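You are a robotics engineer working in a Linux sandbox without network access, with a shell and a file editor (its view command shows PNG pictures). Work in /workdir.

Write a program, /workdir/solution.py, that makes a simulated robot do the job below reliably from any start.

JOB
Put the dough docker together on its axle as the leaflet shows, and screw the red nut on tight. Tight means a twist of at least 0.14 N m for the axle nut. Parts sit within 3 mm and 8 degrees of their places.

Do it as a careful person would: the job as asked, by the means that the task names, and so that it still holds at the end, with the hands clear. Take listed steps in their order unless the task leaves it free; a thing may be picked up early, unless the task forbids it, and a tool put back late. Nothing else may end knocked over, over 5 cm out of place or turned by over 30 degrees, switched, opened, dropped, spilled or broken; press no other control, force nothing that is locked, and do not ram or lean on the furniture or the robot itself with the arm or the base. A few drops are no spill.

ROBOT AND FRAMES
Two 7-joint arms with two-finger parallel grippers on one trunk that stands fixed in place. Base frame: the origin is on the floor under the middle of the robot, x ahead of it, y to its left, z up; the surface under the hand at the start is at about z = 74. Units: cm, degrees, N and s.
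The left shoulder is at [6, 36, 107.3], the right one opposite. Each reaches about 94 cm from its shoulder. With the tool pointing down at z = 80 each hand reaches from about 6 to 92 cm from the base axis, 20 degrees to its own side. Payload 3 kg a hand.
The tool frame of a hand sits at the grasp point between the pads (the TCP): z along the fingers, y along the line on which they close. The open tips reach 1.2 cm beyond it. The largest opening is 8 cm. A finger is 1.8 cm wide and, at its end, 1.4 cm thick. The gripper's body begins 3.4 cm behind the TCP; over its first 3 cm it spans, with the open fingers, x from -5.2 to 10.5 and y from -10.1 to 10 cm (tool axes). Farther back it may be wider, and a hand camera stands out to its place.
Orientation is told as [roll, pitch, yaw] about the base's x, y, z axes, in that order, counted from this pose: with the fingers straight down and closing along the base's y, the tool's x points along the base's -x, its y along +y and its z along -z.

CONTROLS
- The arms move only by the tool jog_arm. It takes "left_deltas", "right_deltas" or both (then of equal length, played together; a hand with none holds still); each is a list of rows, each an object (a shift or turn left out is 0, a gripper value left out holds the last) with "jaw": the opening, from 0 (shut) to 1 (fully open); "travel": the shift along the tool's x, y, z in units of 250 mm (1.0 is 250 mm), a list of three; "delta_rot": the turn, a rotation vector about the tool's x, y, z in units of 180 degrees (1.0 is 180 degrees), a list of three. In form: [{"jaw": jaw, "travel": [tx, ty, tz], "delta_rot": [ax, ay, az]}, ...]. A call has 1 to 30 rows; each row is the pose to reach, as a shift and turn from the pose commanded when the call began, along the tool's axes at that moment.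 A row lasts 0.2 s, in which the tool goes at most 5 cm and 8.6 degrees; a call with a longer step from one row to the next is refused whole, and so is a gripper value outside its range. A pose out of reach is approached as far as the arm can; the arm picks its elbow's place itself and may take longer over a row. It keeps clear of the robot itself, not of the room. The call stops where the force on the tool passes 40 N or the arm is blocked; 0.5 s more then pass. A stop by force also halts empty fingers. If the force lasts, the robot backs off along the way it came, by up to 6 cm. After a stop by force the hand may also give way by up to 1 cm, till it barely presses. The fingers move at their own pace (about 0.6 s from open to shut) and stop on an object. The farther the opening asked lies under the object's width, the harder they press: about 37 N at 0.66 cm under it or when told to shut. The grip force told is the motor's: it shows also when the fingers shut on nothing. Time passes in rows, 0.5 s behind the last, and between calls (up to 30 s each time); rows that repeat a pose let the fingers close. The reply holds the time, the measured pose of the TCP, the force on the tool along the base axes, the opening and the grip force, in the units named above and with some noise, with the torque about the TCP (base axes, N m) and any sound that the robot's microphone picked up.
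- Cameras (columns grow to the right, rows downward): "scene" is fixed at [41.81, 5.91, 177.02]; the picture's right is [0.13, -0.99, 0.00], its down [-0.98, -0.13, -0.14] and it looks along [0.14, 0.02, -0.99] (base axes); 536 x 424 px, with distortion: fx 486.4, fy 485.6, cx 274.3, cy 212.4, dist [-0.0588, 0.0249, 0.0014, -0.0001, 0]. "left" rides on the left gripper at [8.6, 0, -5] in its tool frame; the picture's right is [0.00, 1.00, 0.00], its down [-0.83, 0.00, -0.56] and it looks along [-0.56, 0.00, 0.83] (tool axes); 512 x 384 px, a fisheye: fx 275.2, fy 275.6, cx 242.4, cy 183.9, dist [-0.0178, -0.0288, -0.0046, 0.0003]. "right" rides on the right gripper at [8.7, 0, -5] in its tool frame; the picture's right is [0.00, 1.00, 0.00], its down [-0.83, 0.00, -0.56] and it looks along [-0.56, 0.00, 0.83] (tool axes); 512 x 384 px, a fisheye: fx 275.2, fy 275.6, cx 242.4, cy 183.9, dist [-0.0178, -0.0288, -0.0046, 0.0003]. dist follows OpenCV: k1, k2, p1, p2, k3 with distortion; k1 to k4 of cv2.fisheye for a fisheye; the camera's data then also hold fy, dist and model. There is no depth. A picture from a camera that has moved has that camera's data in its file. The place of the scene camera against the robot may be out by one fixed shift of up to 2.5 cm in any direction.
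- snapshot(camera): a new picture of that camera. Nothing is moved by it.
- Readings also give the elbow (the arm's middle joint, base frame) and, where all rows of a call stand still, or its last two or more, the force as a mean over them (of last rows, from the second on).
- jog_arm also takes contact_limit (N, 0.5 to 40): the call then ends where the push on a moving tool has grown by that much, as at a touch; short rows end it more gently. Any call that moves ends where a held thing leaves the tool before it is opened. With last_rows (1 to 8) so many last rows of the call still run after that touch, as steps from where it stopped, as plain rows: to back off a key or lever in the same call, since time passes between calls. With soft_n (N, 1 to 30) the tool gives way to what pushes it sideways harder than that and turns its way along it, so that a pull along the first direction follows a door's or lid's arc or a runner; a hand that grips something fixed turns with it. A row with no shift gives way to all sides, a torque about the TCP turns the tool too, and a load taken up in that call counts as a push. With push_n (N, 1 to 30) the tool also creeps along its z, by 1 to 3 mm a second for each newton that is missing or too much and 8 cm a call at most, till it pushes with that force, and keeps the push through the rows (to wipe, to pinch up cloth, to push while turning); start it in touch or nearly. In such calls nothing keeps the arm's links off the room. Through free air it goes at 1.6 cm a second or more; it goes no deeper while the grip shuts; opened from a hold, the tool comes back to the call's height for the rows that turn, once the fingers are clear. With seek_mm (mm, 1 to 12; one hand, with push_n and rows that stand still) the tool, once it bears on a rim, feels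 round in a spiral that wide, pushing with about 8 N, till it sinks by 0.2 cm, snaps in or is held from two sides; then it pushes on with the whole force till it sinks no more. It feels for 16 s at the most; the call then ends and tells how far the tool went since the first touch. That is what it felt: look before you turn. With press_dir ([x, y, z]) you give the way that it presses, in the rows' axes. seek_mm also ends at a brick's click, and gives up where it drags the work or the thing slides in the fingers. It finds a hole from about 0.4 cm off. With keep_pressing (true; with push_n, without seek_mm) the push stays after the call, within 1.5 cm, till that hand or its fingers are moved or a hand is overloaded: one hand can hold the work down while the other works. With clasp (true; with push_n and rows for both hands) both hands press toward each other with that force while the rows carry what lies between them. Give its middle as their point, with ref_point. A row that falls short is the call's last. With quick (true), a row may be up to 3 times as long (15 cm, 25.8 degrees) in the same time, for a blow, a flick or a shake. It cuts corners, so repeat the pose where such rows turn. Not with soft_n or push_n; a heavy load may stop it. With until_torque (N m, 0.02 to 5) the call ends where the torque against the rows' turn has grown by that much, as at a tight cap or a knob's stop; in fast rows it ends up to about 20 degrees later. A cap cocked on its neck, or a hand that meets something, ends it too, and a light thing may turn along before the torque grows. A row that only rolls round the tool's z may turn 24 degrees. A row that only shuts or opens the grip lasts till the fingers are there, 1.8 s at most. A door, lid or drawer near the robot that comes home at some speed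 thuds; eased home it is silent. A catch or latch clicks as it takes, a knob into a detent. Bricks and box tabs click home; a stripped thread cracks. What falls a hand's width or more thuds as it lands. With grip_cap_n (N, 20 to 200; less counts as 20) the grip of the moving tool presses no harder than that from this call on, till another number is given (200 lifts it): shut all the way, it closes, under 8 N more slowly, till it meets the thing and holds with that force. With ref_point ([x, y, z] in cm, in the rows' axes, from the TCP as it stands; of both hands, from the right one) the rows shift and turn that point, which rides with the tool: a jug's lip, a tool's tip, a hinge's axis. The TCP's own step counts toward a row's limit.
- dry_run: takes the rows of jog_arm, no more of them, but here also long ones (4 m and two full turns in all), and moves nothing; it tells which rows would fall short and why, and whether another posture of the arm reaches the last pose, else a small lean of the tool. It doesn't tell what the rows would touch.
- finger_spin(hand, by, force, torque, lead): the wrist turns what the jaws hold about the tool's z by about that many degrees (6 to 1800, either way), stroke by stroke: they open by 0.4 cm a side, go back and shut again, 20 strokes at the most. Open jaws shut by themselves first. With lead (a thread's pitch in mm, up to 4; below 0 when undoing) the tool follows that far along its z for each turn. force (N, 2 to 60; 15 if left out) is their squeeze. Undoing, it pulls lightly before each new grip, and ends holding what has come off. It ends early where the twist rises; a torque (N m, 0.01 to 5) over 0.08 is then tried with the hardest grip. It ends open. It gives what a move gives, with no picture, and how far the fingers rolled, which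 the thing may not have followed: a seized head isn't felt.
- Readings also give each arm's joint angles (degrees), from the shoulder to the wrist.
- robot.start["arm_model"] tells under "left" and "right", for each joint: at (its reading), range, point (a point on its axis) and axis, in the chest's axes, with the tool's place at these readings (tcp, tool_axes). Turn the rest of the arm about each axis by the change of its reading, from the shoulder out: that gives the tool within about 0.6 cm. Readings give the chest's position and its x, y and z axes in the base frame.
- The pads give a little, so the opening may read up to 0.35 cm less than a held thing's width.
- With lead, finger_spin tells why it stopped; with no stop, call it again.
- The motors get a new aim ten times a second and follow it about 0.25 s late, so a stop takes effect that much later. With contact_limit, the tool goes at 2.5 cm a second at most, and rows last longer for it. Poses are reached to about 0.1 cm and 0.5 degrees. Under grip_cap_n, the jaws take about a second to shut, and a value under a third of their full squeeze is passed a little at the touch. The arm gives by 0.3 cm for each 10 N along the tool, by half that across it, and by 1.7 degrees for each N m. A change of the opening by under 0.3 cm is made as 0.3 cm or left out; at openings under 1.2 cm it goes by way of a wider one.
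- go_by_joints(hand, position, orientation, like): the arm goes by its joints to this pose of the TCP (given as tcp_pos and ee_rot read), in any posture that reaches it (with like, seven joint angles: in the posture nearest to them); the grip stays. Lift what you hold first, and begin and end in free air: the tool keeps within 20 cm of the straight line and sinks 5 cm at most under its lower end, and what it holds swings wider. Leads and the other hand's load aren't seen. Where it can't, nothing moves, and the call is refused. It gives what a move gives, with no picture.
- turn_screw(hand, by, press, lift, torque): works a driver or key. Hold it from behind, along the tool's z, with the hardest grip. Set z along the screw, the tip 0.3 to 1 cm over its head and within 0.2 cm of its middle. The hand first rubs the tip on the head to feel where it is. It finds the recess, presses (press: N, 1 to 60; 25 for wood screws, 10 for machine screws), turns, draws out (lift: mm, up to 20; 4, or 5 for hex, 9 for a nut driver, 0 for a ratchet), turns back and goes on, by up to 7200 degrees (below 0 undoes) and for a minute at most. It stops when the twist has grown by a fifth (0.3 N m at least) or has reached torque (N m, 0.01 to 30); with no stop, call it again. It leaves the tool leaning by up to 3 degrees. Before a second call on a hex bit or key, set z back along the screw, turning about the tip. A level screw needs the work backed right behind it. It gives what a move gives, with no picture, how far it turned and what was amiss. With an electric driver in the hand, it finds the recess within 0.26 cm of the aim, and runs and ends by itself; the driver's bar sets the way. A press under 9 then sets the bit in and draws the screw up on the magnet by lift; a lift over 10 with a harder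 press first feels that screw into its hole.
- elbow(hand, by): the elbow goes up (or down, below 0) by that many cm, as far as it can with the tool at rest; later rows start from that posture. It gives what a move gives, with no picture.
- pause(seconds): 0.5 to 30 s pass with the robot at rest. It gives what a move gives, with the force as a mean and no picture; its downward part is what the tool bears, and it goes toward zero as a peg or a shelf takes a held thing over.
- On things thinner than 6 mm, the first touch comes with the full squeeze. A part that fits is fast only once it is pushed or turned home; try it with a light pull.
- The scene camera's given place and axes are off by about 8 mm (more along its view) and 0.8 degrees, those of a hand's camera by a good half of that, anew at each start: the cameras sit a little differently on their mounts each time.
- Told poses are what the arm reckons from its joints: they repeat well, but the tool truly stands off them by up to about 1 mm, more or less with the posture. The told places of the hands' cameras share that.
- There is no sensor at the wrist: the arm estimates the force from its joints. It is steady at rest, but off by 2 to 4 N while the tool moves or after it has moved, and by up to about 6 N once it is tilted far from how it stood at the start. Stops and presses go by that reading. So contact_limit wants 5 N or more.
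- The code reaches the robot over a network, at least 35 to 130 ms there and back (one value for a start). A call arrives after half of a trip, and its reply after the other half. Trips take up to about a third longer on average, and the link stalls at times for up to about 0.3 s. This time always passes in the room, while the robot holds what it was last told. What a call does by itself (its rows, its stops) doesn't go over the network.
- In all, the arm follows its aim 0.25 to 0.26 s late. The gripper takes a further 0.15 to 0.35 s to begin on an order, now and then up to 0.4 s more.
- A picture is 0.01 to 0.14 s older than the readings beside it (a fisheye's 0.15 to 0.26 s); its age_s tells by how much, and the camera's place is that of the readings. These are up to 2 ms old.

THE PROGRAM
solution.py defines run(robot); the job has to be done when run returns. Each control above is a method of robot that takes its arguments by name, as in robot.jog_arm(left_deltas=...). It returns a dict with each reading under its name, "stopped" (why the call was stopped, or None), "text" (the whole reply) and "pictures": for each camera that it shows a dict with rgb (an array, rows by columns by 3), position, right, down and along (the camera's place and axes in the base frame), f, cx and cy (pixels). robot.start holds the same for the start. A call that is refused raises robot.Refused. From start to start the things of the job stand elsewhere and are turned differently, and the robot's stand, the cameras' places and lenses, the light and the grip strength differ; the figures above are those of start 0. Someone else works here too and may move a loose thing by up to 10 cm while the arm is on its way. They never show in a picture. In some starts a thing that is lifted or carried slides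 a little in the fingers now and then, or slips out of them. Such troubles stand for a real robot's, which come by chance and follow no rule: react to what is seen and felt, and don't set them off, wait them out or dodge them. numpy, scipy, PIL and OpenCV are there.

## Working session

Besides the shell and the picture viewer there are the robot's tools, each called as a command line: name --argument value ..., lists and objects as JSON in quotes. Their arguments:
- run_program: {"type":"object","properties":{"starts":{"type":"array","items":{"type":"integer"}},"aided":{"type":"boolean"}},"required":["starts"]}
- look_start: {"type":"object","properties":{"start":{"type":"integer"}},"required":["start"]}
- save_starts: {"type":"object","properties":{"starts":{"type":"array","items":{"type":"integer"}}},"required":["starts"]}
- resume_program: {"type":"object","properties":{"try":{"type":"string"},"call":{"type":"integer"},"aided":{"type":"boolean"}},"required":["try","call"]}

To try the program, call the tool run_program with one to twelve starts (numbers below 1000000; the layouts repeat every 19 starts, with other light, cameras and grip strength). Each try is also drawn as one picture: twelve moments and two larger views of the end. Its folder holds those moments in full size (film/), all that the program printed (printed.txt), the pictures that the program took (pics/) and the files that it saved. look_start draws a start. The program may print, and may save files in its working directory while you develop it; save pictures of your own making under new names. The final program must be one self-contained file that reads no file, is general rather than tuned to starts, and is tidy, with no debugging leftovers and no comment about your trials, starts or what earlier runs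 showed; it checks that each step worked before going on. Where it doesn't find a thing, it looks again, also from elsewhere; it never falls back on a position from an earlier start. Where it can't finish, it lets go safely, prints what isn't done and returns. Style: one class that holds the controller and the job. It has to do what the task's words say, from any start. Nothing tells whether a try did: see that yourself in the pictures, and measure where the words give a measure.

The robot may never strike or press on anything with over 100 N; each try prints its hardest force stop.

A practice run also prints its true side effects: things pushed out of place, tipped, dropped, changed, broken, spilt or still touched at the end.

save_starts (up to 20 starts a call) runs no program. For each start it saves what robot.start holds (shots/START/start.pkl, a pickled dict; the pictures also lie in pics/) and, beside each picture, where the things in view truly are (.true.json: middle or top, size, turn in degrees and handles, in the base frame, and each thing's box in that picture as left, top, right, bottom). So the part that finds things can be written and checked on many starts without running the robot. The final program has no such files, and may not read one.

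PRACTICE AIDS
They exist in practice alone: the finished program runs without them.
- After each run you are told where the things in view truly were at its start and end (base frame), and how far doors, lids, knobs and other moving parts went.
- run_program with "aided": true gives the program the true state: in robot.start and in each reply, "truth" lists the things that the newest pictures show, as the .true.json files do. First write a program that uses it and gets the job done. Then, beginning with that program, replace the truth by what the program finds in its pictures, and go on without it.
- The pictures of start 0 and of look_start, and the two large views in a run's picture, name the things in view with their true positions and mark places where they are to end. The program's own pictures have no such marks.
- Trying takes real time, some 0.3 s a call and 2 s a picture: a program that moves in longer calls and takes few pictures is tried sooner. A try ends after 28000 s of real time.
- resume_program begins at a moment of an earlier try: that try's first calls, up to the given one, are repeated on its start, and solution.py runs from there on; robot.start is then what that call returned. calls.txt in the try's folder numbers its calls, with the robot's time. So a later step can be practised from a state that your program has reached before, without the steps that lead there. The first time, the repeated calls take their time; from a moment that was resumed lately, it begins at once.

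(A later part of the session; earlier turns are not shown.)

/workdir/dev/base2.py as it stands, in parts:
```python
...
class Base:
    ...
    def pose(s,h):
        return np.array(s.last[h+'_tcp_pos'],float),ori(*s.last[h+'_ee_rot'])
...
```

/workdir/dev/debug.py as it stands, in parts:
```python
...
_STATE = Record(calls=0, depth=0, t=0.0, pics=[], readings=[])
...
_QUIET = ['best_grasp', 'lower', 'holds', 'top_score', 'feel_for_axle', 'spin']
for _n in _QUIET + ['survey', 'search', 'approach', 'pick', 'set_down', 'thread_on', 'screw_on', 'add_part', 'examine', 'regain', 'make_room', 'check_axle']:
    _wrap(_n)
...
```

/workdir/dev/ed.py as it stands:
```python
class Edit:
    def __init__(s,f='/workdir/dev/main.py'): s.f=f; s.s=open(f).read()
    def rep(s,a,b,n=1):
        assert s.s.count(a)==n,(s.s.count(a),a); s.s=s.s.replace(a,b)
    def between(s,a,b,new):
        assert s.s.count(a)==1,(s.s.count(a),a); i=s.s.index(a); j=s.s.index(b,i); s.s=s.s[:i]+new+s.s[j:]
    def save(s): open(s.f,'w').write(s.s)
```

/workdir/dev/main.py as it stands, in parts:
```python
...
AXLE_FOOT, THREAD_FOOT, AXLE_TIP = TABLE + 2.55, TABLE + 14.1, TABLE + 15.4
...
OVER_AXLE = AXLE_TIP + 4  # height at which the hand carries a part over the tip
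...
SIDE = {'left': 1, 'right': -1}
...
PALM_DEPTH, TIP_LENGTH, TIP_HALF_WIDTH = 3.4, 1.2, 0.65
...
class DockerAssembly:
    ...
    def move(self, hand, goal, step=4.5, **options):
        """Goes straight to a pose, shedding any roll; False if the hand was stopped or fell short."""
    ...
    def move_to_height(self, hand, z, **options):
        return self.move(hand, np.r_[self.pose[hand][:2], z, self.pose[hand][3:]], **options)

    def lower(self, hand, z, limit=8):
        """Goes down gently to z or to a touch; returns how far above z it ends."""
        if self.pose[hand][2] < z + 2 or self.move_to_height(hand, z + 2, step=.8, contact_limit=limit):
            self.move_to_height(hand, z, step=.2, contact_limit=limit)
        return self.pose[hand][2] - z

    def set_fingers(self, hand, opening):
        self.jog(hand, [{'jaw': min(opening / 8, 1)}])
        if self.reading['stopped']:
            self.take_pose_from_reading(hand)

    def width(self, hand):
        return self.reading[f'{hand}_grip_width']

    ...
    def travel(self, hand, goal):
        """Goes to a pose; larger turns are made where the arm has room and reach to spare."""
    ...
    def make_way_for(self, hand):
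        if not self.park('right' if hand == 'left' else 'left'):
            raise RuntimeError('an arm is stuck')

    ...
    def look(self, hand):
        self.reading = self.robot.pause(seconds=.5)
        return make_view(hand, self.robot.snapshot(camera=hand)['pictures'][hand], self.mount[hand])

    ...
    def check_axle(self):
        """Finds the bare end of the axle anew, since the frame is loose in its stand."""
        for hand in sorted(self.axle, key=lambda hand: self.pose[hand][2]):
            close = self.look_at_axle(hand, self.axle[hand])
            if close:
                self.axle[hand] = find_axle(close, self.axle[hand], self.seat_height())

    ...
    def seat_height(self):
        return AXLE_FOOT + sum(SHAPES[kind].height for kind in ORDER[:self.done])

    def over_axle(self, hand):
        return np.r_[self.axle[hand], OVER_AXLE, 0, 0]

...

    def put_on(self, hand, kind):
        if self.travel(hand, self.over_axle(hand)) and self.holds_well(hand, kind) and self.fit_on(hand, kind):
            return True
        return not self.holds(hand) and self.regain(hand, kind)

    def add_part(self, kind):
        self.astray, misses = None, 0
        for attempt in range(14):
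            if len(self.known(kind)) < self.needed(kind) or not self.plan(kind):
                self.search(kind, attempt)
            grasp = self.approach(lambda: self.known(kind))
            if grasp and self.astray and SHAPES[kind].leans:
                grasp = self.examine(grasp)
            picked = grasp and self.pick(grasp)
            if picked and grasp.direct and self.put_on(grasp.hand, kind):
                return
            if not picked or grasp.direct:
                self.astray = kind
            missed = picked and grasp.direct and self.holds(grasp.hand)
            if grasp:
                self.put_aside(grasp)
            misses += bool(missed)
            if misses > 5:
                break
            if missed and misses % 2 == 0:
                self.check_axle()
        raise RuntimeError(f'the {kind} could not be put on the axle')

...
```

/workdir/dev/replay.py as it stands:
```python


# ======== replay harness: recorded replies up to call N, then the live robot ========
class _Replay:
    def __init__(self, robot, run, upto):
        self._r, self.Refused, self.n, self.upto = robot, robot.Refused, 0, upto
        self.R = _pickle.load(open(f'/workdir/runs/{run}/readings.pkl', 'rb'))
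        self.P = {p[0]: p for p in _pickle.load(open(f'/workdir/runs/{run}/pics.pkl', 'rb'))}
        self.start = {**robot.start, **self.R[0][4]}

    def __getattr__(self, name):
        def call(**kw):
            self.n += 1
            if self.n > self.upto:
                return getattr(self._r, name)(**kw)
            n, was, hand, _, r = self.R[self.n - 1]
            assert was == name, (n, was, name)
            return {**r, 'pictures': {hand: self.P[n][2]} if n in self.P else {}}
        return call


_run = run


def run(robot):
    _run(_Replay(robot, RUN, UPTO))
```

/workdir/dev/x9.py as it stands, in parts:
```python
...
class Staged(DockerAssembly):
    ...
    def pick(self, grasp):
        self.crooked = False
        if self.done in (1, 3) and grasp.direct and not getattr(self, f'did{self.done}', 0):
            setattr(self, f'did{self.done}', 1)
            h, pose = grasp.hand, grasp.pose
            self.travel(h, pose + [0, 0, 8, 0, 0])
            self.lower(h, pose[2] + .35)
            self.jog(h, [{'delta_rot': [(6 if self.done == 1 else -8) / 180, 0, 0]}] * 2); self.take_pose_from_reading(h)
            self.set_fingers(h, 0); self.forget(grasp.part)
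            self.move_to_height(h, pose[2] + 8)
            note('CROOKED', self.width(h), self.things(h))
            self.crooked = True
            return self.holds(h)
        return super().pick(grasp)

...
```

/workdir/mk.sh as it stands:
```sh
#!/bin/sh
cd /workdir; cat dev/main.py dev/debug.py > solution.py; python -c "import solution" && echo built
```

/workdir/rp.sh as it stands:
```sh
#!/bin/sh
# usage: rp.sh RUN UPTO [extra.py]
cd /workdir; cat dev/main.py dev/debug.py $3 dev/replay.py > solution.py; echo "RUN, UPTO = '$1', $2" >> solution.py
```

run_program --starts '[300,301,304,306]' --aided true

```text
start 300: the program ran to its end; ended at 1223 s after 770 calls; force stops 0; side effects: none; picture: runs/039_start300/film.png
truly, at the start (base frame, cm): end disc middle [74.3, -3.0, 74.4], turned -42.0 degrees; pin wheel middle [70.1, 13.1, 74.6], turned 126.0 degrees; wheel spacer middle [56.7, 21.5, 74.5], turned 39.0 degrees; pin wheel middle [65.4, 44.3, 74.6], turned 5.0 degrees; wheel spacer middle [45.5, -11.7, 74.5], turned 96.0 degrees; pin wheel middle [36.7, 20.0, 74.6], turned 173.0 degrees; wheel spacer middle [53.6, 2.4, 74.5], turned 89.0 degrees; pin wheel middle [58.4, 32.4, 74.6], turned -96.0 degrees; wheel spacer middle [71.5, 5.9, 74.5], turned 35.0 degrees; pin wheel middle [71.1, 25.3, 74.6], turned -102.0 degrees; end disc middle [51.4, 19.6, 74.4], turned -15.0 degrees; axle nut middle [45.5, -4.9, 74.9], turned 166.0 degrees; docker frame middle [63.3, 3.6, 82.8], turned -90.0 degrees; stone spring middle [55.3, -26.5, 74.8], turned -90.0 degrees; crank washer middle [62.3, -26.5, 74.2], turned -90.0 degrees
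truly, at the end (base frame, cm): end disc middle [63.3, 10.9, 87.7], turned -75.0 degrees; pin wheel middle [63.3, 11.0, 78.0], turned -169.0 degrees; pin wheel middle [63.3, 11.0, 82.3], turned 12.0 degrees; pin wheel middle [63.3, 11.0, 84.5], turned -170.0 degrees; wheel spacer middle [63.3, 11.0, 85.6], turned 68.0 degrees; pin wheel middle [63.3, 11.0, 80.2], turned -86.0 degrees; wheel spacer middle [63.3, 11.0, 83.4], turned -180.0 degrees; pin wheel middle [63.3, 11.0, 86.7], turned 164.0 degrees; end disc middle [63.3, 11.0, 77.0], turned 16.0 degrees; axle nut middle [63.3, 11.0, 89.1], turned 116.0 degrees; stone casing middle [63.8, -33.5, 76.6], turned -90.0 degrees; bed stone middle [55.3, -33.5, 74.8], turned -90.0 degrees; stone spring middle [55.3, -26.5, 74.8], turned -90.0 degrees; cork pad middle [55.3, -41.5, 74.4], turned -90.0 degrees; runner stone middle [63.3, -42.2, 75.0], turned -90.0 degrees; crank washer middle [62.3, -26.5, 74.2], turned -90.0 degrees

start 301: the program ran to its end; ended at 1294 s after 923 calls; force stops 0; side effects: none; picture: runs/039_start301/film.png
truly, at the start (base frame, cm): end disc middle [71.1, 15.9, 74.4], turned -110.0 degrees; pin wheel middle [45.9, 7.9, 74.6], turned 166.0 degrees; wheel spacer middle [73.4, -4.9, 74.5], turned -16.0 degrees; pin wheel middle [61.7, 9.4, 74.6], turned -40.0 degrees; wheel spacer middle [59.6, -29.2, 74.5], turned -19.0 degrees; pin wheel middle [57.9, 28.8, 74.6], turned -175.0 degrees; wheel spacer middle [42.6, -9.5, 74.5], turned -120.0 degrees; pin wheel middle [70.5, -16.2, 74.6], turned 58.0 degrees; wheel spacer middle [62.6, -21.3, 74.5], turned -98.0 degrees; pin wheel middle [74.5, 25.9, 74.6], turned 133.0 degrees; end disc middle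 [70.2, 35.0, 74.4], turned 161.0 degrees; axle nut middle [53.6, -3.6, 74.9], turned 139.0 degrees; docker frame middle [63.3, -6.4, 82.8], turned -90.0 degrees; stone spring middle [55.3, -36.5, 74.8], turned -90.0 degrees; crank washer middle [62.3, -36.5, 74.2], turned -90.0 degrees
truly, at the end (base frame, cm): end disc middle [71.1, 15.9, 74.4], turned -110.0 degrees; pin wheel middle [70.4, -1.4, 74.6], turned -33.0 degrees; wheel spacer middle [73.4, -4.9, 74.5], turned -16.0 degrees; pin wheel middle [61.5, 12.8, 74.6], turned -105.0 degrees; wheel spacer middle [59.6, -29.2, 74.5], turned -19.0 degrees; pin wheel middle [62.6, 2.0, 78.4], turned -164.0 degrees; wheel spacer middle [62.7, 1.9, 79.5], turned -57.0 degrees; pin wheel middle [70.5, -16.2, 74.6], turned 58.0 degrees; wheel spacer middle [62.9, 1.8, 81.7], turned -175.0 degrees; pin wheel middle [62.8, 1.9, 80.6], turned -165.0 degrees; end disc middle [62.5, 2.0, 77.4], turned 171.0 degrees; axle nut middle [53.6, -3.6, 74.9], turned 139.0 degrees; stone spring middle [55.3, -36.5, 74.8], turned -90.0 degrees; stone casing middle [63.8, -43.5, 76.6], turned -90.0 degrees; bed stone middle [55.3, -43.5, 74.8], turned -90.0 degrees; crank washer middle [62.3, -36.5, 74.2], turned -90.0 degrees
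Stopped: the wheel could not be put on the axle. Not done: wheel, spacer, wheel, spacer, wheel, disc, nut.

start 304: the program ran to its end; ended at 1468 s after 1076 calls; force stops 0; side effects: none; picture: runs/039_start304/film.png
truly, at the start (base frame, cm): end disc middle [69.5, 10.7, 74.4], turned -173.0 degrees; pin wheel middle [51.6, -20.1, 74.6], turned -120.0 degrees; wheel spacer middle [56.2, 12.1, 74.5], turned 8.0 degrees; pin wheel middle [49.7, 29.7, 74.6], turned -41.0 degrees; wheel spacer middle [57.5, 8.5, 74.5], turned 13.0 degrees; pin wheel middle [49.8, 11.3, 74.6], turned 67.0 degrees; wheel spacer middle [54.3, -7.0, 74.5], turned -157.0 degrees; pin wheel middle [61.1, 17.9, 74.6], turned 85.0 degrees; wheel spacer middle [74.3, -6.7, 74.5], turned -58.0 degrees; pin wheel middle [73.1, 2.0, 74.6], turned 48.0 degrees; end disc middle [72.9, 30.1, 74.4], turned -106.0 degrees; axle nut middle [53.2, -11.3, 74.9], turned -172.0 degrees; docker frame middle [63.3, -6.4, 82.8], turned -90.0 degrees; crank nut middle [70.3, -36.0, 74.9], turned -90.0 degrees; dough docker leaflet middle [91.7, -5.5, 87.3], turned -93.0 degrees; crank washer middle [62.3, -36.5, 74.2], turned -90.0 degrees
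truly, at the end (base frame, cm): end disc middle [69.7, 9.5, 74.4], turned -170.0 degrees; pin wheel middle [70.8, 13.0, 74.7], turned -133.0 degrees; wheel spacer middle [62.7, 3.5, 81.8], turned 57.0 degrees; pin wheel middle [79.3, -10.3, 74.6], turned 44.0 degrees; wheel spacer middle [63.0, 3.6, 79.6], turned 63.0 degrees; pin wheel middle [63.2, 3.6, 78.5], turned 108.0 degrees; wheel spacer middle [50.9, -1.4, 74.5], turned -152.0 degrees; pin wheel middle [62.9, 3.5, 80.7], turned 108.0 degrees; wheel spacer middle [74.3, -6.7, 74.5], turned -58.0 degrees; pin wheel middle [79.3, -5.0, 74.6], turned -13.0 degrees; end disc middle [63.4, 3.7, 77.5], turned -85.0 degrees; axle nut middle [53.2, -11.3, 74.9], turned -172.0 degrees; stone spring middle [55.3, -36.5, 74.8], turned -90.0 degrees; stone casing middle [63.8, -43.5, 76.6], turned -90.0 degrees; bed stone middle [55.3, -43.5, 74.8], turned -90.0 degrees; crank washer middle [62.3, -36.5, 74.2], turned -90.0 degrees
Stopped: the wheel could not be put on the axle. Not done: wheel, spacer, wheel, spacer, wheel, disc, nut.

start 306: the program ran to its end; ended at 2685 s after 1852 calls; force stops 0; side effects: none; picture: runs/039_start306/film.png
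truly, at the start (base frame, cm): end disc middle [54.0, 2.4, 74.4], turned -73.0 degrees; pin wheel middle [42.5, 18.9, 74.6], turned -43.0 degrees; wheel spacer middle [52.8, -24.9, 74.5], turned -173.0 degrees; pin wheel middle [49.3, -8.6, 74.6], turned -133.0 degrees; wheel spacer middle [59.4, -2.6, 74.5], turned 132.0 degrees; pin wheel middle [77.8, 2.0, 74.6], turned -173.0 degrees; wheel spacer middle [55.6, -20.6, 74.5], turned -127.0 degrees; pin wheel middle [71.7, 37.5, 74.6], turned 47.0 degrees; wheel spacer middle [84.7, -14.2, 74.5], turned -47.0 degrees; pin wheel middle [68.4, 17.3, 74.6], turned 14.0 degrees; end disc middle [84.2, 13.6, 74.4], turned 128.0 degrees; axle nut middle [56.8, -11.1, 74.9], turned -178.0 degrees; docker frame middle [68.3, -1.4, 82.8], turned -90.0 degrees; stone spring middle [60.3, -31.5, 74.8], turned -90.0 degrees; stone casing middle [68.8, -38.5, 76.6], turned -90.0 degrees; bed stone middle [60.3, -38.5, 74.8], turned -90.0 degrees
truly, at the end (base frame, cm): end disc middle [66.4, 6.5, 87.9], turned -64.0 degrees; pin wheel middle [67.2, 6.6, 84.8], turned -13.0 degrees; pin wheel middle [68.9, 6.9, 78.5], turned -84.0 degrees; pin wheel middle [66.7, 6.5, 86.9], turned 19.0 degrees; pin wheel middle [68.3, 6.8, 80.6], turned 46.0 degrees; pin wheel middle [67.8, 6.7, 82.7], turned 81.0 degrees; axle nut middle [72.4, 28.7, 74.9], turned -87.0 degrees; stone spring middle [60.3, -31.5, 74.8], turned -90.0 degrees; bed stone middle [60.3, -38.5, 74.8], turned -90.0 degrees; stone casing middle [68.8, -38.5, 76.6], turned -90.0 degrees; cork pad middle [60.3, -46.5, 74.4], turned -90.0 degrees; crank washer middle [67.3, -31.5, 74.2], turned -90.0 degrees; runner stone middle [68.3, -47.2, 75.0], turned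 -90.0 degrees; crank nut middle [75.3, -31.0, 74.9], turned -90.0 degrees
Stopped: the nut could not be put on the axle. Not done: nut.
```

```bash
cd /workdir; python dev/sum.py 039 2>&1 | cut -c1-900; for s in 300 301 304 306; do echo == $s; grep -A14 CROOKED runs/039_start$s/log.txt | grep "CROOK\|HELD\|lower\|feel\|top_sc\|regain" | cut -c1-170; grep "SHIFTED\|NEWAXLE" runs/039_start$s/log.txt | cut -c1-400; done
```

```text
300 calls 770 t 1223 cpu 70.83 wall-elbow 22.6 F 15 top 0.05 spin 720 720 680! 2! | sd; sd; 1@272 seek 0.22; 5@430 seek -0.06; 5@431 NOFIT; sd; 5@466 seek 1.65; 5@468 SLIP z=87.25; 5@496 regain False; 5@499 search; sd; 11@740 seek 0.33  
301 calls 923 t 1294 cpu 78.48 wall-elbow 14.1 F 22 top 0.00 spin  | 1@205 seek 0.03; 1@206 SLIP z=88.43; 1@239 regain False; 3@332 seek 0.96; 5@414 seek -0.07; 5@415 NOFIT; sd; 5@450 seek 1.70; 5@483 regain False; 5@512 seek 1.32; 5@545 regain False; 5@573 seek 0.02; 5@574 NOFIT; sd; 5@692 seek 0.47; 5@693 NOFIT; sd; 5@729 seek 0.11; 5@730 NOFIT; sd; 5@862 seek 0.06; 5@863 NOFIT; sd; 5@873 touch 0.84; 5@900 seek 0.02; 5@901 NOFIT; sd  Stopped: the wheel could not be put on the axle. Not done: wheel, spacer, wheel, spacer, wheel, disc, nut.
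304 calls 1076 t 1468 cpu 106.59 wall-elbow 13.8 F 19 top 0.35 spin  | sd; 1@221 seek 1.67; 3@289 seek 0.80; 5@367 seek -0.06; 5@368 NOFIT; sd; 5@405 seek 0.60; 5@406 NOFIT; sd; 5@514 touch 0.21; 5@527 seek 6.06; 5@562 regain False; 5@622 regain False; 5@681 regain False; 5@743 regain False; 5@805 regain False; sd; 5@886 regain False; 5@889 search; sd; 5@1003 regain False; sd; 5@1028 touch 0.59; 5@1041 touch 0.59; sd; 5@1046 touch 0.64; 5@1059 touch 0.57; sd; 5@1064 touch 1.00  Stopped: the wheel could not be put on the axle. Not done: wheel, spacer, wheel, spacer, wheel, disc, nut.
306 calls 1852 t 2684 cpu 164.06 wall-elbow 15.6 F 22 top 0.94 spin 250 0 0 0 0 | sd; 1@223 seek 1.91; 3@295 seek 1.79; sd; 9@546 seek -0.01; 9@547 NOFIT; sd; 9@583 seek -0.06; 9@584 NOFIT; sd; 9@719 seek -0.04; 9@720 NOFIT; sd; 10@794 seek 1.74; 11@826 seek 0.57; 11@829 finger_spin right the grip shut on nothing pos [68.89 7.56 89.96] w 0.00 {'fingers rolled': 250.0, 'strokes': 2}; 11@830 NOFIT; 11@845 regain False; 11@848 search; 11@931 search; 11@1021 exam 0; sd; 11@1074 exam 90.0; sd; 11@1126 exam 0.0; 11@1149 seek -0.12; 11@1152 finger_spin left the jaws are shut, and hold nothing pos [68.68 6.93 89.84] w 0.00 {'fingers rolled': 0.0, 'strokes': 0}; 11@1153 NOFIT; 11@1160 regain False; 11@1163 search; 11@1275 exam 180.0; sd; 11@1294 touch 0.35; 11@1333 exam 180.0; sd; 11@1354 touch 0.31; 11@1382 exam 90.0; sd; 11@1429 exam 0.0; 11@1453 seek -0.10 (+21) Stopped: the nut could not be p
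== 300
 259   360.0   CROOKED 3.83 [[pin wheel [47.80 8.70 82.30] 10] [docker frame [63.30 3.60 82.80] 0]]
 268   369.7     HELD pin wheel centre-tcp [ 0.05 -0.49 -1.3 ] tilt 10 w 3.83
 270   374.3     = lower right 86.60 15 -> 2.49
 272   392.6     = feel_for_axle right -> 0.22
 274   395.6     = lower right 86.60 15 -> 1.77
 279   399.7   = top_score right wheel -> 0.95
 332   468.6   CROOKED 3.83 [[pin wheel [63.30 10.90 78.00] 0] [wheel spacer [63.30 11.00 79.10] 0] [pin wheel [58.50 32.70 82.10] 7] [docker frame [63.30 3.60 82.80] 0]]
 340   476.0     HELD pin wheel centre-tcp [-0.01  0.36 -1.4 ] tilt 7 w 3.83
 342   481.5     = lower left 86.60 15 -> 0.00
 347   486.2   = top_score left wheel -> 0.96
 396   546.0 SHIFTED [[pin wheel [63.30 11.90 78.30] 1] [wheel spacer [63.30 11.90 79.40] 1] [wheel spacer [63.30 11.90 81.60] 1] [pin wheel [63.30 11.90 80.50] 1] [docker frame [63.30 4.50 83.00] 1]]
== 301
 193   272.0   CROOKED 3.82 [[pin wheel [46.10 7.80 82.20] 6] [docker frame [63.30 -6.40 82.80] 0]]
 202   281.9     HELD pin wheel centre-tcp [ 0.03 -0.31 -1.3 ] tilt 7 w 3.82
 203   284.1     = lower right 86.60 15 -> 4.59
 205   302.4     = feel_for_axle right -> 0.03
 206   304.3     = lower right 86.60 15 -> 1.83
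 211   308.3   = top_score right wheel -> 0.00
 220   316.6   = top_score right wheel -> 0.00
 321   440.8   CROOKED 3.82 [[pin wheel [63.30 0.90 78.00] 0] [wheel spacer [63.30 1.00 79.10] 0] [pin wheel [74.70 26.20 82.20] 9] [docker frame [63.30 -6.40 82.80] 0]]
 328   448.2     HELD pin wheel centre-tcp [-0.02  0.43 -1.3 ] tilt 9 w 3.82
 330   452.9     = lower left 86.60 15 -> 2.19
 332   470.8     = feel_for_axle left -> 0.96
 333   472.8     = lower left 86.60 15 -> 0.00
 338   477.2   = top_score left wheel -> 0.94
 386   540.7 SHIFTED [[pin wheel [63.30 2.00 78.30] 1] [wheel spacer [63.30 1.90 79.40] 1] [wheel spacer [63.30 1.90 81.60] 1] [pin wheel [63.30 1.90 80.50] 1] [docker frame [63.30 -5.50 83.00] 1]]
 665   923.1   NEWAXLE {'left': array([63.7,  1.8]), 'right': array([62.32,  1.81])}
 827  1140.5   NEWAXLE {'left': array([64.32,  2.72]), 'right': array([62.54,  2.54])}
== 304
 210   304.1   CROOKED 3.81 [[pin wheel [49.50 11.00 82.20] 10] [docker frame [63.30 -6.40 82.80] 0]]
 218   312.5     HELD pin wheel centre-tcp [-0.32 -0.34 -1.2 ] tilt 10 w 3.81
 219   314.8     = lower left 86.60 15 -> 4.48
 221   319.7     = feel_for_axle left -> 1.67
 223   322.7     = lower left 86.60 15 -> 2.46
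 228   327.1   = top_score left wheel -> 0.94
 276   388.8   CROOKED 3.84 [[wheel spacer [63.30 1.00 79.10] 0] [pin wheel [63.30 1.00 78.00] 0] [pin wheel [61.30 18.30 82.10] 9] [docker frame [63.30 -6.40 82.80] 0]]
 285   398.2     HELD pin wheel centre-tcp [-0.22  0.46 -1.2 ] tilt 9 w 3.84
 287   403.0     = lower left 86.60 15 -> 2.26
 289   420.9     = feel_for_axle left -> 0.80
 290   423.1     = lower left 86.60 15 -> 0.00
 295   427.6   = top_score left wheel -> 0.95
 336   477.4 SHIFTED [[wheel spacer [63.30 1.90 81.60] 1] [wheel spacer [63.30 1.90 79.40] 1] [pin wheel [63.30 1.90 78.30] 1] [pin wheel [63.30 1.90 80.50] 1] [docker frame [63.30 -5.50 83.00] 1]]
 500   709.5   NEWAXLE {'left': array([63.95,  1.6 ]), 'right': array([62.59,  1.43])}
== 306
 211   296.5   CROOKED 3.82 [[pin wheel [49.00 -8.80 82.20] 8] [docker frame [68.30 -1.30 82.80] 0]]
 220   306.2     HELD pin wheel centre-tcp [ 0.05 -0.4  -1.2 ] tilt 8 w 3.82
 221   308.4     = lower left 86.60 15 -> 4.55
 223   317.9     = feel_for_axle left -> 1.91
 225   322.1     = lower left 86.60 15 -> 0.25
 230   326.6   = top_score left wheel -> 0.96
 282   395.6   CROOKED 3.72 [[wheel spacer [68.30 6.00 79.10] 0] [pin wheel [68.30 6.00 78.00] 0] [pin wheel [71.70 38.00 82.00] 9]]
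 292   404.9     HELD pin wheel centre-tcp [-0.05  0.6  -1.3 ] tilt 9 w 3.72
 293   407.1     = lower left 86.60 15 -> 4.54
 295   415.5     = feel_for_axle left -> 1.79
 297   418.4     = lower left 86.60 15 -> 2.38
 302   422.0   = top_score left wheel -> 0.96
 510   693.1 SHIFTED [[pin wheel [68.30 6.90 84.90] 1] [wheel spacer [68.40 7.00 79.40] 1] [pin wheel [68.30 7.00 78.30] 1] [wheel spacer [68.40 6.90 81.60] 1] [wheel spacer [68.40 6.90 83.80] 1] [pin wheel [68.40 7.00 80.50] 1] [wheel spacer [68.30 6.80 86.00] 1] [pin wheel [68.30 6.90 82.70] 1] [docker frame [68.30 -0.50 83.00] 1]]
 684   934.9   NEWAXLE {'left': array([68.78,  6.8 ]), 'right': array([69.16,  7.14])}
```

```bash
cd /workdir; cat > dev/x10.py <<'E'


# ======== re-seating experiment ========
class Staged(DockerAssembly):
    def things(self, hand):
        self.look(hand)
        T = _STATE.readings[-1][4].get('truth', [])
        top = max([t for t in T if 'wheel' in t['name']], key=lambda t: t['centre'][2])
        return [(t['centre'], t.get('tilt')) for t in T if 'frame' in t['name']] + [(top['centre'], top['tilt'])]

    def reseat(self, hand, lift):
        z = max(self.seat_height() + TIP_LENGTH + .4, AXLE_TIP - 2)
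        for yaw in (0, 90, 0):
            self.set_fingers(hand, 7)
            self.travel(hand, self.over_axle(hand) - [0, 0, 0, SIDE[hand] * yaw, 0])
            self.lower(hand, z)
            self.set_fingers(hand, 0)
            w = self.width(hand)
            if lift:
                self.move_to_height(hand, z + lift); self.lower(hand, z - .4, 5)
            self.set_fingers(hand, 7)
            self.move_to_height(hand, OVER_AXLE)
            print('  pinch', yaw, w, self.things(hand))

    def add_part(self, kind):
        h = min(self.axle, key=lambda h: self.pose[h][2])
        if self.done < STAGE:
            return super().add_part(kind)
        for shift in ([0, .8], [0, -.8], [.8, 0], [-.8, 0]):
            self.make_way_for(h); self.set_fingers(h, 2); self.travel(h, self.over_axle(h))
            self.lower(h, 88.4); self.set_fingers(h, 0)
            self.move_to_height(h, 89.4)
            self.move(h, self.pose[h] + [*shift, 0, 0, 0], step=.3)
            self.lower(h, 88.6, 5); self.set_fingers(h, 4); self.move_to_height(h, OVER_AXLE)
            print('SHIFTED', shift, self.things(h))
            self.reseat(h, 0)
        raise RuntimeError('end')
STAGE = 7
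DockerAssembly = Staged
E
grep "add_part" runs/032_start300/log.txt | sed -n 8p; grep "add_part" runs/032_start304/log.txt | sed -n 4p; N=$(grep "add_part" runs/032_start300/log.txt | sed -n 8p | awk '{print $1}'); ./rp.sh 032_start300 $N dev/x10.py; echo $N
```

```text
 445   581.6 > add_part wheel
 251   341.2 > add_part wheel
445
```

resume_program --try "runs/032_start300" --call 445 --aided true

```text
start 300: the program ran to its end; ended at 896 s after 215 calls; force stops 0; side effects: none; picture: runs/040_start300/film.png
truly, at the start (base frame, cm): end disc middle [74.3, -3.0, 74.4], turned -42.0 degrees; pin wheel middle [70.1, 13.1, 74.6], turned 126.0 degrees; wheel spacer middle [56.7, 21.5, 74.5], turned 39.0 degrees; pin wheel middle [65.4, 44.3, 74.6], turned 5.0 degrees; wheel spacer middle [45.5, -11.7, 74.5], turned 96.0 degrees; pin wheel middle [36.7, 20.0, 74.6], turned 173.0 degrees; wheel spacer middle [53.6, 2.4, 74.5], turned 89.0 degrees; pin wheel middle [58.4, 32.4, 74.6], turned -96.0 degrees; wheel spacer middle [71.5, 5.9, 74.5], turned 35.0 degrees; pin wheel middle [71.1, 25.3, 74.6], turned -102.0 degrees; end disc middle [51.4, 19.6, 74.4], turned -15.0 degrees; axle nut middle [45.5, -4.9, 74.9], turned 166.0 degrees; docker frame middle [63.3, 3.6, 82.8], turned -90.0 degrees; stone spring middle [55.3, -26.5, 74.8], turned -90.0 degrees; crank washer middle [62.3, -26.5, 74.2], turned -90.0 degrees
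truly, at the end (base frame, cm): end disc middle [74.3, -3.0, 74.4], turned -42.0 degrees; pin wheel middle [63.3, 10.9, 78.0], turned -167.0 degrees; wheel spacer middle [63.3, 10.9, 79.1], turned 69.0 degrees; pin wheel middle [65.4, 44.3, 74.6], turned 5.0 degrees; wheel spacer middle [63.3, 10.9, 81.2], turned 54.0 degrees; pin wheel middle [36.7, 20.0, 74.6], turned 173.0 degrees; wheel spacer middle [63.3, 10.9, 83.4], turned 78.0 degrees; pin wheel middle [63.3, 10.9, 80.2], turned -78.0 degrees; wheel spacer middle [67.3, -13.0, 74.5], turned 142.0 degrees; pin wheel middle [63.3, 10.9, 82.3], turned -76.0 degrees; end disc middle [63.3, 10.9, 77.0], turned 17.0 degrees; axle nut middle [45.5, -4.9, 74.9], turned 166.0 degrees; stone casing middle [63.8, -33.5, 76.6], turned -90.0 degrees; bed stone middle [55.3, -33.5, 74.8], turned -90.0 degrees; stone spring middle [55.3, -26.5, 74.8], turned -90.0 degrees; cork pad middle [55.3, -41.5, 74.4], turned -90.0 degrees
SHIFTED [0, 0.8] [([63.3, 4.6, 83.0], 1), ([63.3, 11.9, 83.8], 1)]
  pinch 0 0.77 [([63.3, 3.7, 82.9], 1), ([63.3, 11.0, 83.8], 1)]
  pinch 90 0.77 [([63.3, 3.7, 82.9], 1), ([63.3, 11.0, 83.8], 1)]
  pinch 0 0.77 [([63.3, 3.7, 82.9], 1), ([63.3, 11.0, 83.8], 1)]
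SHIFTED [0, -0.8] [([63.3, 2.9, 83.0], 2), ([63.3, 10.2, 83.9], 2)]
  pinch 0 0.77 [([63.3, 3.6, 82.8], 0), ([63.3, 11.0, 83.4], 0)]
  pinch 90 0.77 [([63.3, 3.6, 82.8], 0), ([63.3, 11.0, 83.4], 0)]
  pinch 0 0.77 [([63.3, 3.6, 82.8], 0), ([63.3, 10.9, 83.4], 0)]
SHIFTED [0.8, 0] [([63.3, 3.6, 82.8], 0), ([63.3, 11.0, 83.4], 0)]
  pinch 0 0.77 [([63.3, 3.6, 82.8], 0), ([63.3, 11.0, 83.4], 0)]
  pinch 90 0.77 [([63.3, 3.6, 82.8], 0), ([63.3, 11.0, 83.4], 0)]
  pinch 0 0.77 [([63.3, 3.7, 82.8], 0), ([63.3, 11.0, 83.4], 0)]
SHIFTED [-0.8, 0] [([63.3, 3.7, 82.8], 0), ([63.3, 11.0, 83.4], 0)]
  pinch 0 0.77 [([63.3, 3.6, 82.8], 0), ([63.3, 10.9, 83.4], 0)]
  pinch 90 0.77 [([63.3, 3.6, 82.8], 0), ([63.3, 10.9, 83.4], 0)]
  pinch 0 0.77 [([63.3, 3.6, 82.8], 0), ([63.3, 10.9, 83.4], 0)]
Stopped: end. Not done: wheel, spacer, wheel, disc, nut.
```

```bash
cd /workdir; python - <<'E'
import sys; sys.path.insert(0,'dev')
from ed import Edit
e=Edit()
e.rep('''    def put_on(self, hand, kind):''','''    def reseat_frame(self, hand):
        """Pinches the bare axle upright from two sides and presses it down, in case the frame has left its seat."""
        z = max(self.seat_height() + .7, THREAD_FOOT - 2) + TIP_LENGTH
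        self.set_fingers(hand, 6)
        for yaw in (0, 90, 0):
            if self.travel(hand, self.over_axle(hand) - [0, 0, 0, SIDE[hand] * yaw, 0]) and self.lower(hand, z) < .5:
                self.set_fingers(hand, 0)
                self.lower(hand, z - .5, 6)
                self.set_fingers(hand, 6)

    def put_on(self, hand, kind):''')
e.rep('''            misses += bool(missed)
            if misses > 5:
                break
            if missed and misses % 2 == 0:
                self.check_axle()
''','''            if missed:
                misses += 1
                if misses > 4:
                    break
                self.reseat_frame(grasp.hand)
                if misses > 1:
                    self.check_axle()
''')
e.save()
s=open('dev/x10.py').read()
s=s.replace("self.reseat(h, 0)","self.reseat_frame(h); self.move_to_height(h, OVER_AXLE); print('   ->', self.things(h))").replace("([0, .8], [0, -.8], [.8, 0], [-.8, 0])","([0, .8], [0, -.8], [0, .6], [0, 1.2], [.5, .8], [-.5, -1])")
open('dev/x10.py','w').write(s)
E
sed -i "s/'make_room', 'check_axle'\]/'make_room', 'check_axle', 'reseat_frame']/" dev/debug.py; ./rp.sh 032_start300 445 dev/x10.py
```

```text
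(no output)
```

resume_program --try "runs/032_start300" --call 445 --aided true

```text
start 300: the program ran to its end; ended at 1030 s after 295 calls; force stops 0; side effects: none; picture: runs/041_start300/film.png
truly, at the start (base frame, cm): end disc middle [74.3, -3.0, 74.4], turned -42.0 degrees; pin wheel middle [70.1, 13.1, 74.6], turned 126.0 degrees; wheel spacer middle [56.7, 21.5, 74.5], turned 39.0 degrees; pin wheel middle [65.4, 44.3, 74.6], turned 5.0 degrees; wheel spacer middle [45.5, -11.7, 74.5], turned 96.0 degrees; pin wheel middle [36.7, 20.0, 74.6], turned 173.0 degrees; wheel spacer middle [53.6, 2.4, 74.5], turned 89.0 degrees; pin wheel middle [58.4, 32.4, 74.6], turned -96.0 degrees; wheel spacer middle [71.5, 5.9, 74.5], turned 35.0 degrees; pin wheel middle [71.1, 25.3, 74.6], turned -102.0 degrees; end disc middle [51.4, 19.6, 74.4], turned -15.0 degrees; axle nut middle [45.5, -4.9, 74.9], turned 166.0 degrees; docker frame middle [63.3, 3.6, 82.8], turned -90.0 degrees; stone spring middle [55.3, -26.5, 74.8], turned -90.0 degrees; crank washer middle [62.3, -26.5, 74.2], turned -90.0 degrees
truly, at the end (base frame, cm): end disc middle [74.3, -3.0, 74.4], turned -42.0 degrees; pin wheel middle [63.3, 11.0, 78.0], turned -168.0 degrees; pin wheel middle [65.4, 44.3, 74.6], turned 5.0 degrees; pin wheel middle [36.7, 20.0, 74.6], turned 173.0 degrees; wheel spacer middle [63.3, 11.0, 83.4], turned 67.0 degrees; pin wheel middle [63.3, 11.0, 80.2], turned -78.0 degrees; wheel spacer middle [67.3, -13.0, 74.5], turned 142.0 degrees; pin wheel middle [63.3, 11.0, 82.3], turned -78.0 degrees; end disc middle [63.3, 11.0, 77.0], turned 14.0 degrees; axle nut middle [45.5, -4.9, 74.9], turned 166.0 degrees; stone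 casing middle [63.8, -33.5, 76.6], turned -90.0 degrees; bed stone middle [55.3, -33.5, 74.8], turned -90.0 degrees; stone spring middle [55.3, -26.5, 74.8], turned -90.0 degrees; cork pad middle [55.3, -41.5, 74.4], turned -90.0 degrees; runner stone middle [63.3, -42.2, 75.0], turned -90.0 degrees; crank washer middle [62.3, -26.5, 74.2], turned -90.0 degrees
SHIFTED [0, 0.8] [([63.3, 4.6, 83.0], 1), ([63.3, 11.9, 83.8], 1)]
   -> [([63.3, 3.6, 82.8], 0), ([63.3, 10.9, 83.4], 0)]
SHIFTED [0, -0.8] [([63.3, 2.8, 83.0], 2), ([63.3, 10.1, 83.9], 2)]
   -> [([63.3, 3.6, 82.8], 0), ([63.3, 11.0, 83.4], 0)]
SHIFTED [0, 0.6] [([63.3, 4.3, 83.0], 1), ([63.3, 11.7, 83.8], 1)]
   -> [([63.3, 3.6, 82.8], 0), ([63.3, 11.0, 83.4], 0)]
SHIFTED [0, 1.2] [([63.3, 4.9, 83.0], 1), ([63.3, 12.2, 83.8], 1)]
   -> [([63.3, 3.7, 82.8], 0), ([63.3, 11.0, 83.4], 0)]
SHIFTED [0.5, 0.8] [([63.3, 4.6, 83.0], 1), ([63.4, 11.9, 83.8], 1)]
   -> [([63.3, 3.6, 82.8], 0), ([63.3, 10.9, 83.4], 0)]
SHIFTED [-0.5, -1] [([63.3, 2.9, 83.0], 2), ([63.3, 10.2, 83.9], 2)]
   -> [([63.3, 3.6, 82.8], 0), ([63.3, 11.0, 83.4], 0)]
Stopped: end. Not done: wheel, spacer, wheel, disc, nut.
```

```bash
cd /workdir; cp dev/main.py dev/main_v6.py; sed -i 's/if self.done in (1, 3) and/if self.done in (1,) and/' dev/x9.py; cat dev/main.py dev/debug.py dev/x9.py > solution.py
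```

```text
(no output)
```

run_program --starts '[301,304,306,308]' --aided true

```text
start 301: the program ran to its end; ended at 1246 s after 768 calls; force stops 0; side effects: none; picture: runs/042_start301/film.png
truly, at the start (base frame, cm): end disc middle [71.1, 15.9, 74.4], turned -110.0 degrees; pin wheel middle [45.9, 7.9, 74.6], turned 166.0 degrees; wheel spacer middle [73.4, -4.9, 74.5], turned -16.0 degrees; pin wheel middle [61.7, 9.4, 74.6], turned -40.0 degrees; wheel spacer middle [59.6, -29.2, 74.5], turned -19.0 degrees; pin wheel middle [57.9, 28.8, 74.6], turned -175.0 degrees; wheel spacer middle [42.6, -9.5, 74.5], turned -120.0 degrees; pin wheel middle [70.5, -16.2, 74.6], turned 58.0 degrees; wheel spacer middle [62.6, -21.3, 74.5], turned -98.0 degrees; pin wheel middle [74.5, 25.9, 74.6], turned 133.0 degrees; end disc middle [70.2, 35.0, 74.4], turned 161.0 degrees; axle nut middle [53.6, -3.6, 74.9], turned 139.0 degrees; docker frame middle [63.3, -6.4, 82.8], turned -90.0 degrees; stone spring middle [55.3, -36.5, 74.8], turned -90.0 degrees; crank washer middle [62.3, -36.5, 74.2], turned -90.0 degrees
truly, at the end (base frame, cm): end disc middle [63.3, 1.0, 87.7], turned -79.0 degrees; pin wheel middle [63.3, 0.9, 82.3], turned -169.0 degrees; pin wheel middle [63.3, 0.9, 84.5], turned -104.0 degrees; pin wheel middle [63.3, 0.9, 78.0], turned -171.0 degrees; pin wheel middle [63.3, 0.9, 86.7], turned -164.0 degrees; pin wheel middle [63.3, 0.9, 80.2], turned 170.0 degrees; end disc middle [63.3, 0.9, 77.0], turned 167.0 degrees; axle nut middle [63.3, 1.0, 89.1], turned 159.0 degrees; stone spring middle [55.3, -36.5, 74.8], turned -90.0 degrees; stone casing middle [63.8, -43.5, 76.6], turned -90.0 degrees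; bed stone middle [55.3, -43.5, 74.8], turned -90.0 degrees; crank washer middle [62.3, -36.5, 74.2], turned -90.0 degrees; crank nut middle [70.3, -36.0, 74.9], turned -90.0 degrees; cork pad middle [55.3, -51.5, 74.4], turned -90.0 degrees; docker frame middle [63.3, -6.4, 82.8], turned -90.0 degrees; runner stone middle [63.3, -52.2, 75.0], turned -90.0 degrees

start 304: the program ran to its end; ended at 1181 s after 728 calls; force stops 0; side effects: none; picture: runs/042_start304/film.png
truly, at the start (base frame, cm): end disc middle [69.5, 10.7, 74.4], turned -173.0 degrees; pin wheel middle [51.6, -20.1, 74.6], turned -120.0 degrees; wheel spacer middle [56.2, 12.1, 74.5], turned 8.0 degrees; pin wheel middle [49.7, 29.7, 74.6], turned -41.0 degrees; wheel spacer middle [57.5, 8.5, 74.5], turned 13.0 degrees; pin wheel middle [49.8, 11.3, 74.6], turned 67.0 degrees; wheel spacer middle [54.3, -7.0, 74.5], turned -157.0 degrees; pin wheel middle [61.1, 17.9, 74.6], turned 85.0 degrees; wheel spacer middle [74.3, -6.7, 74.5], turned -58.0 degrees; pin wheel middle [73.1, 2.0, 74.6], turned 48.0 degrees; end disc middle [72.9, 30.1, 74.4], turned -106.0 degrees; axle nut middle [53.2, -11.3, 74.9], turned -172.0 degrees; docker frame middle [63.3, -6.4, 82.8], turned -90.0 degrees; crank nut middle [70.3, -36.0, 74.9], turned -90.0 degrees; dough docker leaflet middle [91.7, -5.5, 87.3], turned -93.0 degrees; crank washer middle [62.3, -36.5, 74.2], turned -90.0 degrees
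truly, at the end (base frame, cm): end disc middle [63.3, 1.0, 87.7], turned -105.0 degrees; pin wheel middle [63.3, 1.0, 86.7], turned -45.0 degrees; wheel spacer middle [63.3, 1.0, 81.2], turned 47.0 degrees; pin wheel middle [63.3, 1.0, 82.3], turned -44.0 degrees; wheel spacer middle [63.3, 1.0, 79.1], turned 55.0 degrees; pin wheel middle [63.3, 1.0, 78.0], turned 100.0 degrees; wheel spacer middle [63.3, 1.0, 83.4], turned 167.0 degrees; pin wheel middle [63.3, 1.0, 80.2], turned 104.0 degrees; wheel spacer middle [63.3, 1.0, 85.6], turned -66.0 degrees; pin wheel middle [63.3, 1.0, 84.5], turned 77.0 degrees; end disc middle [63.3, 1.0, 77.0], turned -95.0 degrees; axle nut middle [63.3, 1.0, 89.1], turned 149.0 degrees; stone spring middle [55.3, -36.5, 74.8], turned -90.0 degrees; stone casing middle [63.8, -43.5, 76.6], turned -90.0 degrees; bed stone middle [55.3, -43.5, 74.8], turned -90.0 degrees; crank washer middle [62.3, -36.5, 74.2], turned -90.0 degrees

start 306: the program ran to its end; ended at 1245 s after 776 calls; force stops 0; side effects: none; picture: runs/042_start306/film.png
truly, at the start (base frame, cm): end disc middle [54.0, 2.4, 74.4], turned -73.0 degrees; pin wheel middle [42.5, 18.9, 74.6], turned -43.0 degrees; wheel spacer middle [52.8, -24.9, 74.5], turned -173.0 degrees; pin wheel middle [49.3, -8.6, 74.6], turned -133.0 degrees; wheel spacer middle [59.4, -2.6, 74.5], turned 132.0 degrees; pin wheel middle [77.8, 2.0, 74.6], turned -173.0 degrees; wheel spacer middle [55.6, -20.6, 74.5], turned -127.0 degrees; pin wheel middle [71.7, 37.5, 74.6], turned 47.0 degrees; wheel spacer middle [84.7, -14.2, 74.5], turned -47.0 degrees; pin wheel middle [68.4, 17.3, 74.6], turned 14.0 degrees; end disc middle [84.2, 13.6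, 74.4], turned 128.0 degrees; axle nut middle [56.8, -11.1, 74.9], turned -178.0 degrees; docker frame middle [68.3, -1.4, 82.8], turned -90.0 degrees; stone spring middle [60.3, -31.5, 74.8], turned -90.0 degrees; stone casing middle [68.8, -38.5, 76.6], turned -90.0 degrees; bed stone middle [60.3, -38.5, 74.8], turned -90.0 degrees
truly, at the end (base frame, cm): end disc middle [68.3, 6.0, 77.0], turned -121.0 degrees; pin wheel middle [68.3, 6.0, 84.5], turned -14.0 degrees; pin wheel middle [68.3, 6.0, 78.0], turned -85.0 degrees; pin wheel middle [68.3, 6.0, 86.7], turned -14.0 degrees; pin wheel middle [68.3, 6.0, 80.2], turned 46.0 degrees; wheel spacer middle [68.3, 6.0, 85.6], turned -78.0 degrees; pin wheel middle [68.3, 6.0, 82.3], turned 77.0 degrees; end disc middle [68.3, 6.0, 87.7], turned 171.0 degrees; axle nut middle [68.3, 6.0, 89.1], turned 144.0 degrees; stone spring middle [60.3, -31.5, 74.8], turned -90.0 degrees; bed stone middle [60.3, -38.5, 74.8], turned -90.0 degrees; stone casing middle [68.8, -38.5, 76.6], turned -90.0 degrees; cork pad middle [60.3, -46.5, 74.4], turned -90.0 degrees; crank washer middle [67.3, -31.5, 74.2], turned -90.0 degrees; runner stone middle [68.3, -47.2, 75.0], turned -90.0 degrees; crank nut middle [75.3, -31.0, 74.9], turned -90.0 degrees

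start 308: the program ran to its end; ended at 1099 s after 683 calls; force stops 0; side effects: none; picture: runs/042_start308/film.png
truly, at the start (base frame, cm): end disc middle [53.7, 2.0, 74.4], turned -28.0 degrees; pin wheel middle [51.7, -5.4, 74.6], turned 164.0 degrees; wheel spacer middle [73.8, -12.4, 74.5], turned -132.0 degrees; pin wheel middle [73.9, 3.0, 74.6], turned 45.0 degrees; wheel spacer middle [55.0, -29.8, 74.5], turned -91.0 degrees; pin wheel middle [60.7, 11.2, 74.6], turned -47.0 degrees; wheel spacer middle [41.6, -15.0, 74.5], turned 164.0 degrees; pin wheel middle [47.0, 7.6, 74.6], turned -9.0 degrees; wheel spacer middle [80.1, 5.7, 74.5], turned 171.0 degrees; pin wheel middle [80.5, 25.2, 74.6], turned -159.0 degrees; end disc middle [58.2, 22.1, 74.4], turned 134.0 degrees; axle nut middle [48.0, -29.0, 74.9], turned -49.0 degrees; docker frame middle [63.3, -6.4, 82.8], turned -90.0 degrees; stone spring middle [55.3, -36.5, 74.8], turned -90.0 degrees; crank washer middle [62.3, -36.5, 74.2], turned -90.0 degrees; stone casing middle [63.8, -43.5, 76.6], turned -90.0 degrees
truly, at the end (base frame, cm): end disc middle [63.3, 1.0, 77.0], turned 25.0 degrees; pin wheel middle [63.3, 1.0, 82.3], turned 134.0 degrees; pin wheel middle [63.3, 1.0, 84.5], turned -14.0 degrees; pin wheel middle [63.3, 1.0, 78.0], turned -6.0 degrees; pin wheel middle [63.3, 1.0, 86.7], turned -76.0 degrees; pin wheel middle [63.3, 1.0, 80.2], turned -134.0 degrees; end disc middle [63.3, 1.0, 87.7], turned 155.0 degrees; axle nut middle [63.3, 1.0, 89.1], turned -7.0 degrees; stone spring middle [55.3, -36.5, 74.8], turned -90.0 degrees; stone casing middle [63.8, -43.5, 76.6], turned -90.0 degrees; bed stone middle [55.3, -43.5, 74.8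], turned -90.0 degrees; crank washer middle [62.3, -36.5, 74.2], turned -90.0 degrees; crank nut middle [70.3, -36.0, 74.9], turned -90.0 degrees; cork pad middle [55.3, -51.5, 74.4], turned -90.0 degrees; docker frame middle [63.3, -6.4, 82.8], turned -90.0 degrees; runner stone middle [63.3, -52.2, 75.0], turned -90.0 degrees
```

```bash
cd /workdir; python dev/sum.py 042 2>&1 | cut -c1-600; grep -h "SHIFTED" runs/042*/log.txt | sed 's/.*docker frame/frame/' ; grep -h "reseat\|NEWAX" runs/042*/log.txt; sed -n '/def add_part/,/def retire/p' dev/main.py; ./mk.sh
```

```text
301 calls 768 t 1246 cpu 76.32 wall-elbow 13.4 F 13 top 0.95 spin 720 720 679! 2! | 1@203 seek 0.45; 1@204 NOFIT; sd; 1@215 touch 0.64; 5@426 seek -0.10; 5@427 NOFIT; sd; sd; sd; 11@739 seek 0.35  
304 calls 728 t 1181 cpu 72.96 wall-elbow 13.9 F 19 top 0.89 spin 720 720 678! 2! | sd; 0@189 seek 3.57; 1@222 seek 1.94; 5@361 seek -0.05; 5@362 NOFIT; sd; 5@445 seek 3.55; 8@549 miss; 8@576 exam 0.0; 11@700 seek 0.19  
306 calls 776 t 1245 cpu 73.76 wall-elbow 18.3 F 18 top 0.95 spin 720 720 679! 2! | -1@154 miss; 0@167 search; sd; 9@576 seek -0.09; 9@577 NOFIT; sd; sd; 11@747 seek 0.80  
308 calls 683 t 1099 cpu 65.42 wall-elbow 13.8 F 11 top 0.95 spin 720 720 720 2! | -1@159 miss; 0@189 seek 3.61; 1@224 seek 1.03; 5@361 seek -0.06; 5@362 NOFIT; sd; 10@593 seek 0.81; 11@609 search; 11@639 exam 0.0; 11@663 seek 0.31  
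frame [63.30 -5.60 83.00] 1]]
frame [63.30 -5.50 83.00] 1]]
frame [68.30 -0.50 83.00] 1]]
frame [63.30 -5.50 83.00] 1]]
 221   323.8   > reseat_frame right
 441   636.4   > reseat_frame left
 379   540.4   > reseat_frame right
 592   826.8   > reseat_frame left
 377   526.0   > reseat_frame right
    def add_part(self, kind):
        self.astray, misses = None, 0
        for attempt in range(14):
            if len(self.known(kind)) < self.needed(kind) or not self.plan(kind):
                self.search(kind, attempt)
            grasp = self.approach(lambda: self.known(kind))
            if grasp and self.astray and SHAPES[kind].leans:
                grasp = self.examine(grasp)
            picked = grasp and self.pick(grasp)
            if picked and grasp.direct and self.put_on(grasp.hand, kind):
                return
            if not picked or grasp.direct:
                self.astray = kind
            missed = picked and grasp.direct and self.holds(grasp.hand)
            if grasp:
                self.put_aside(grasp)
            if missed:
                misses += 1
                if misses > 4:
                    break
                self.reseat_frame(grasp.hand)
                if misses > 1:
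                    self.check_axle()
        raise RuntimeError(f'the {kind} could not be put on the axle')

    def retire(self, hand):
built
```

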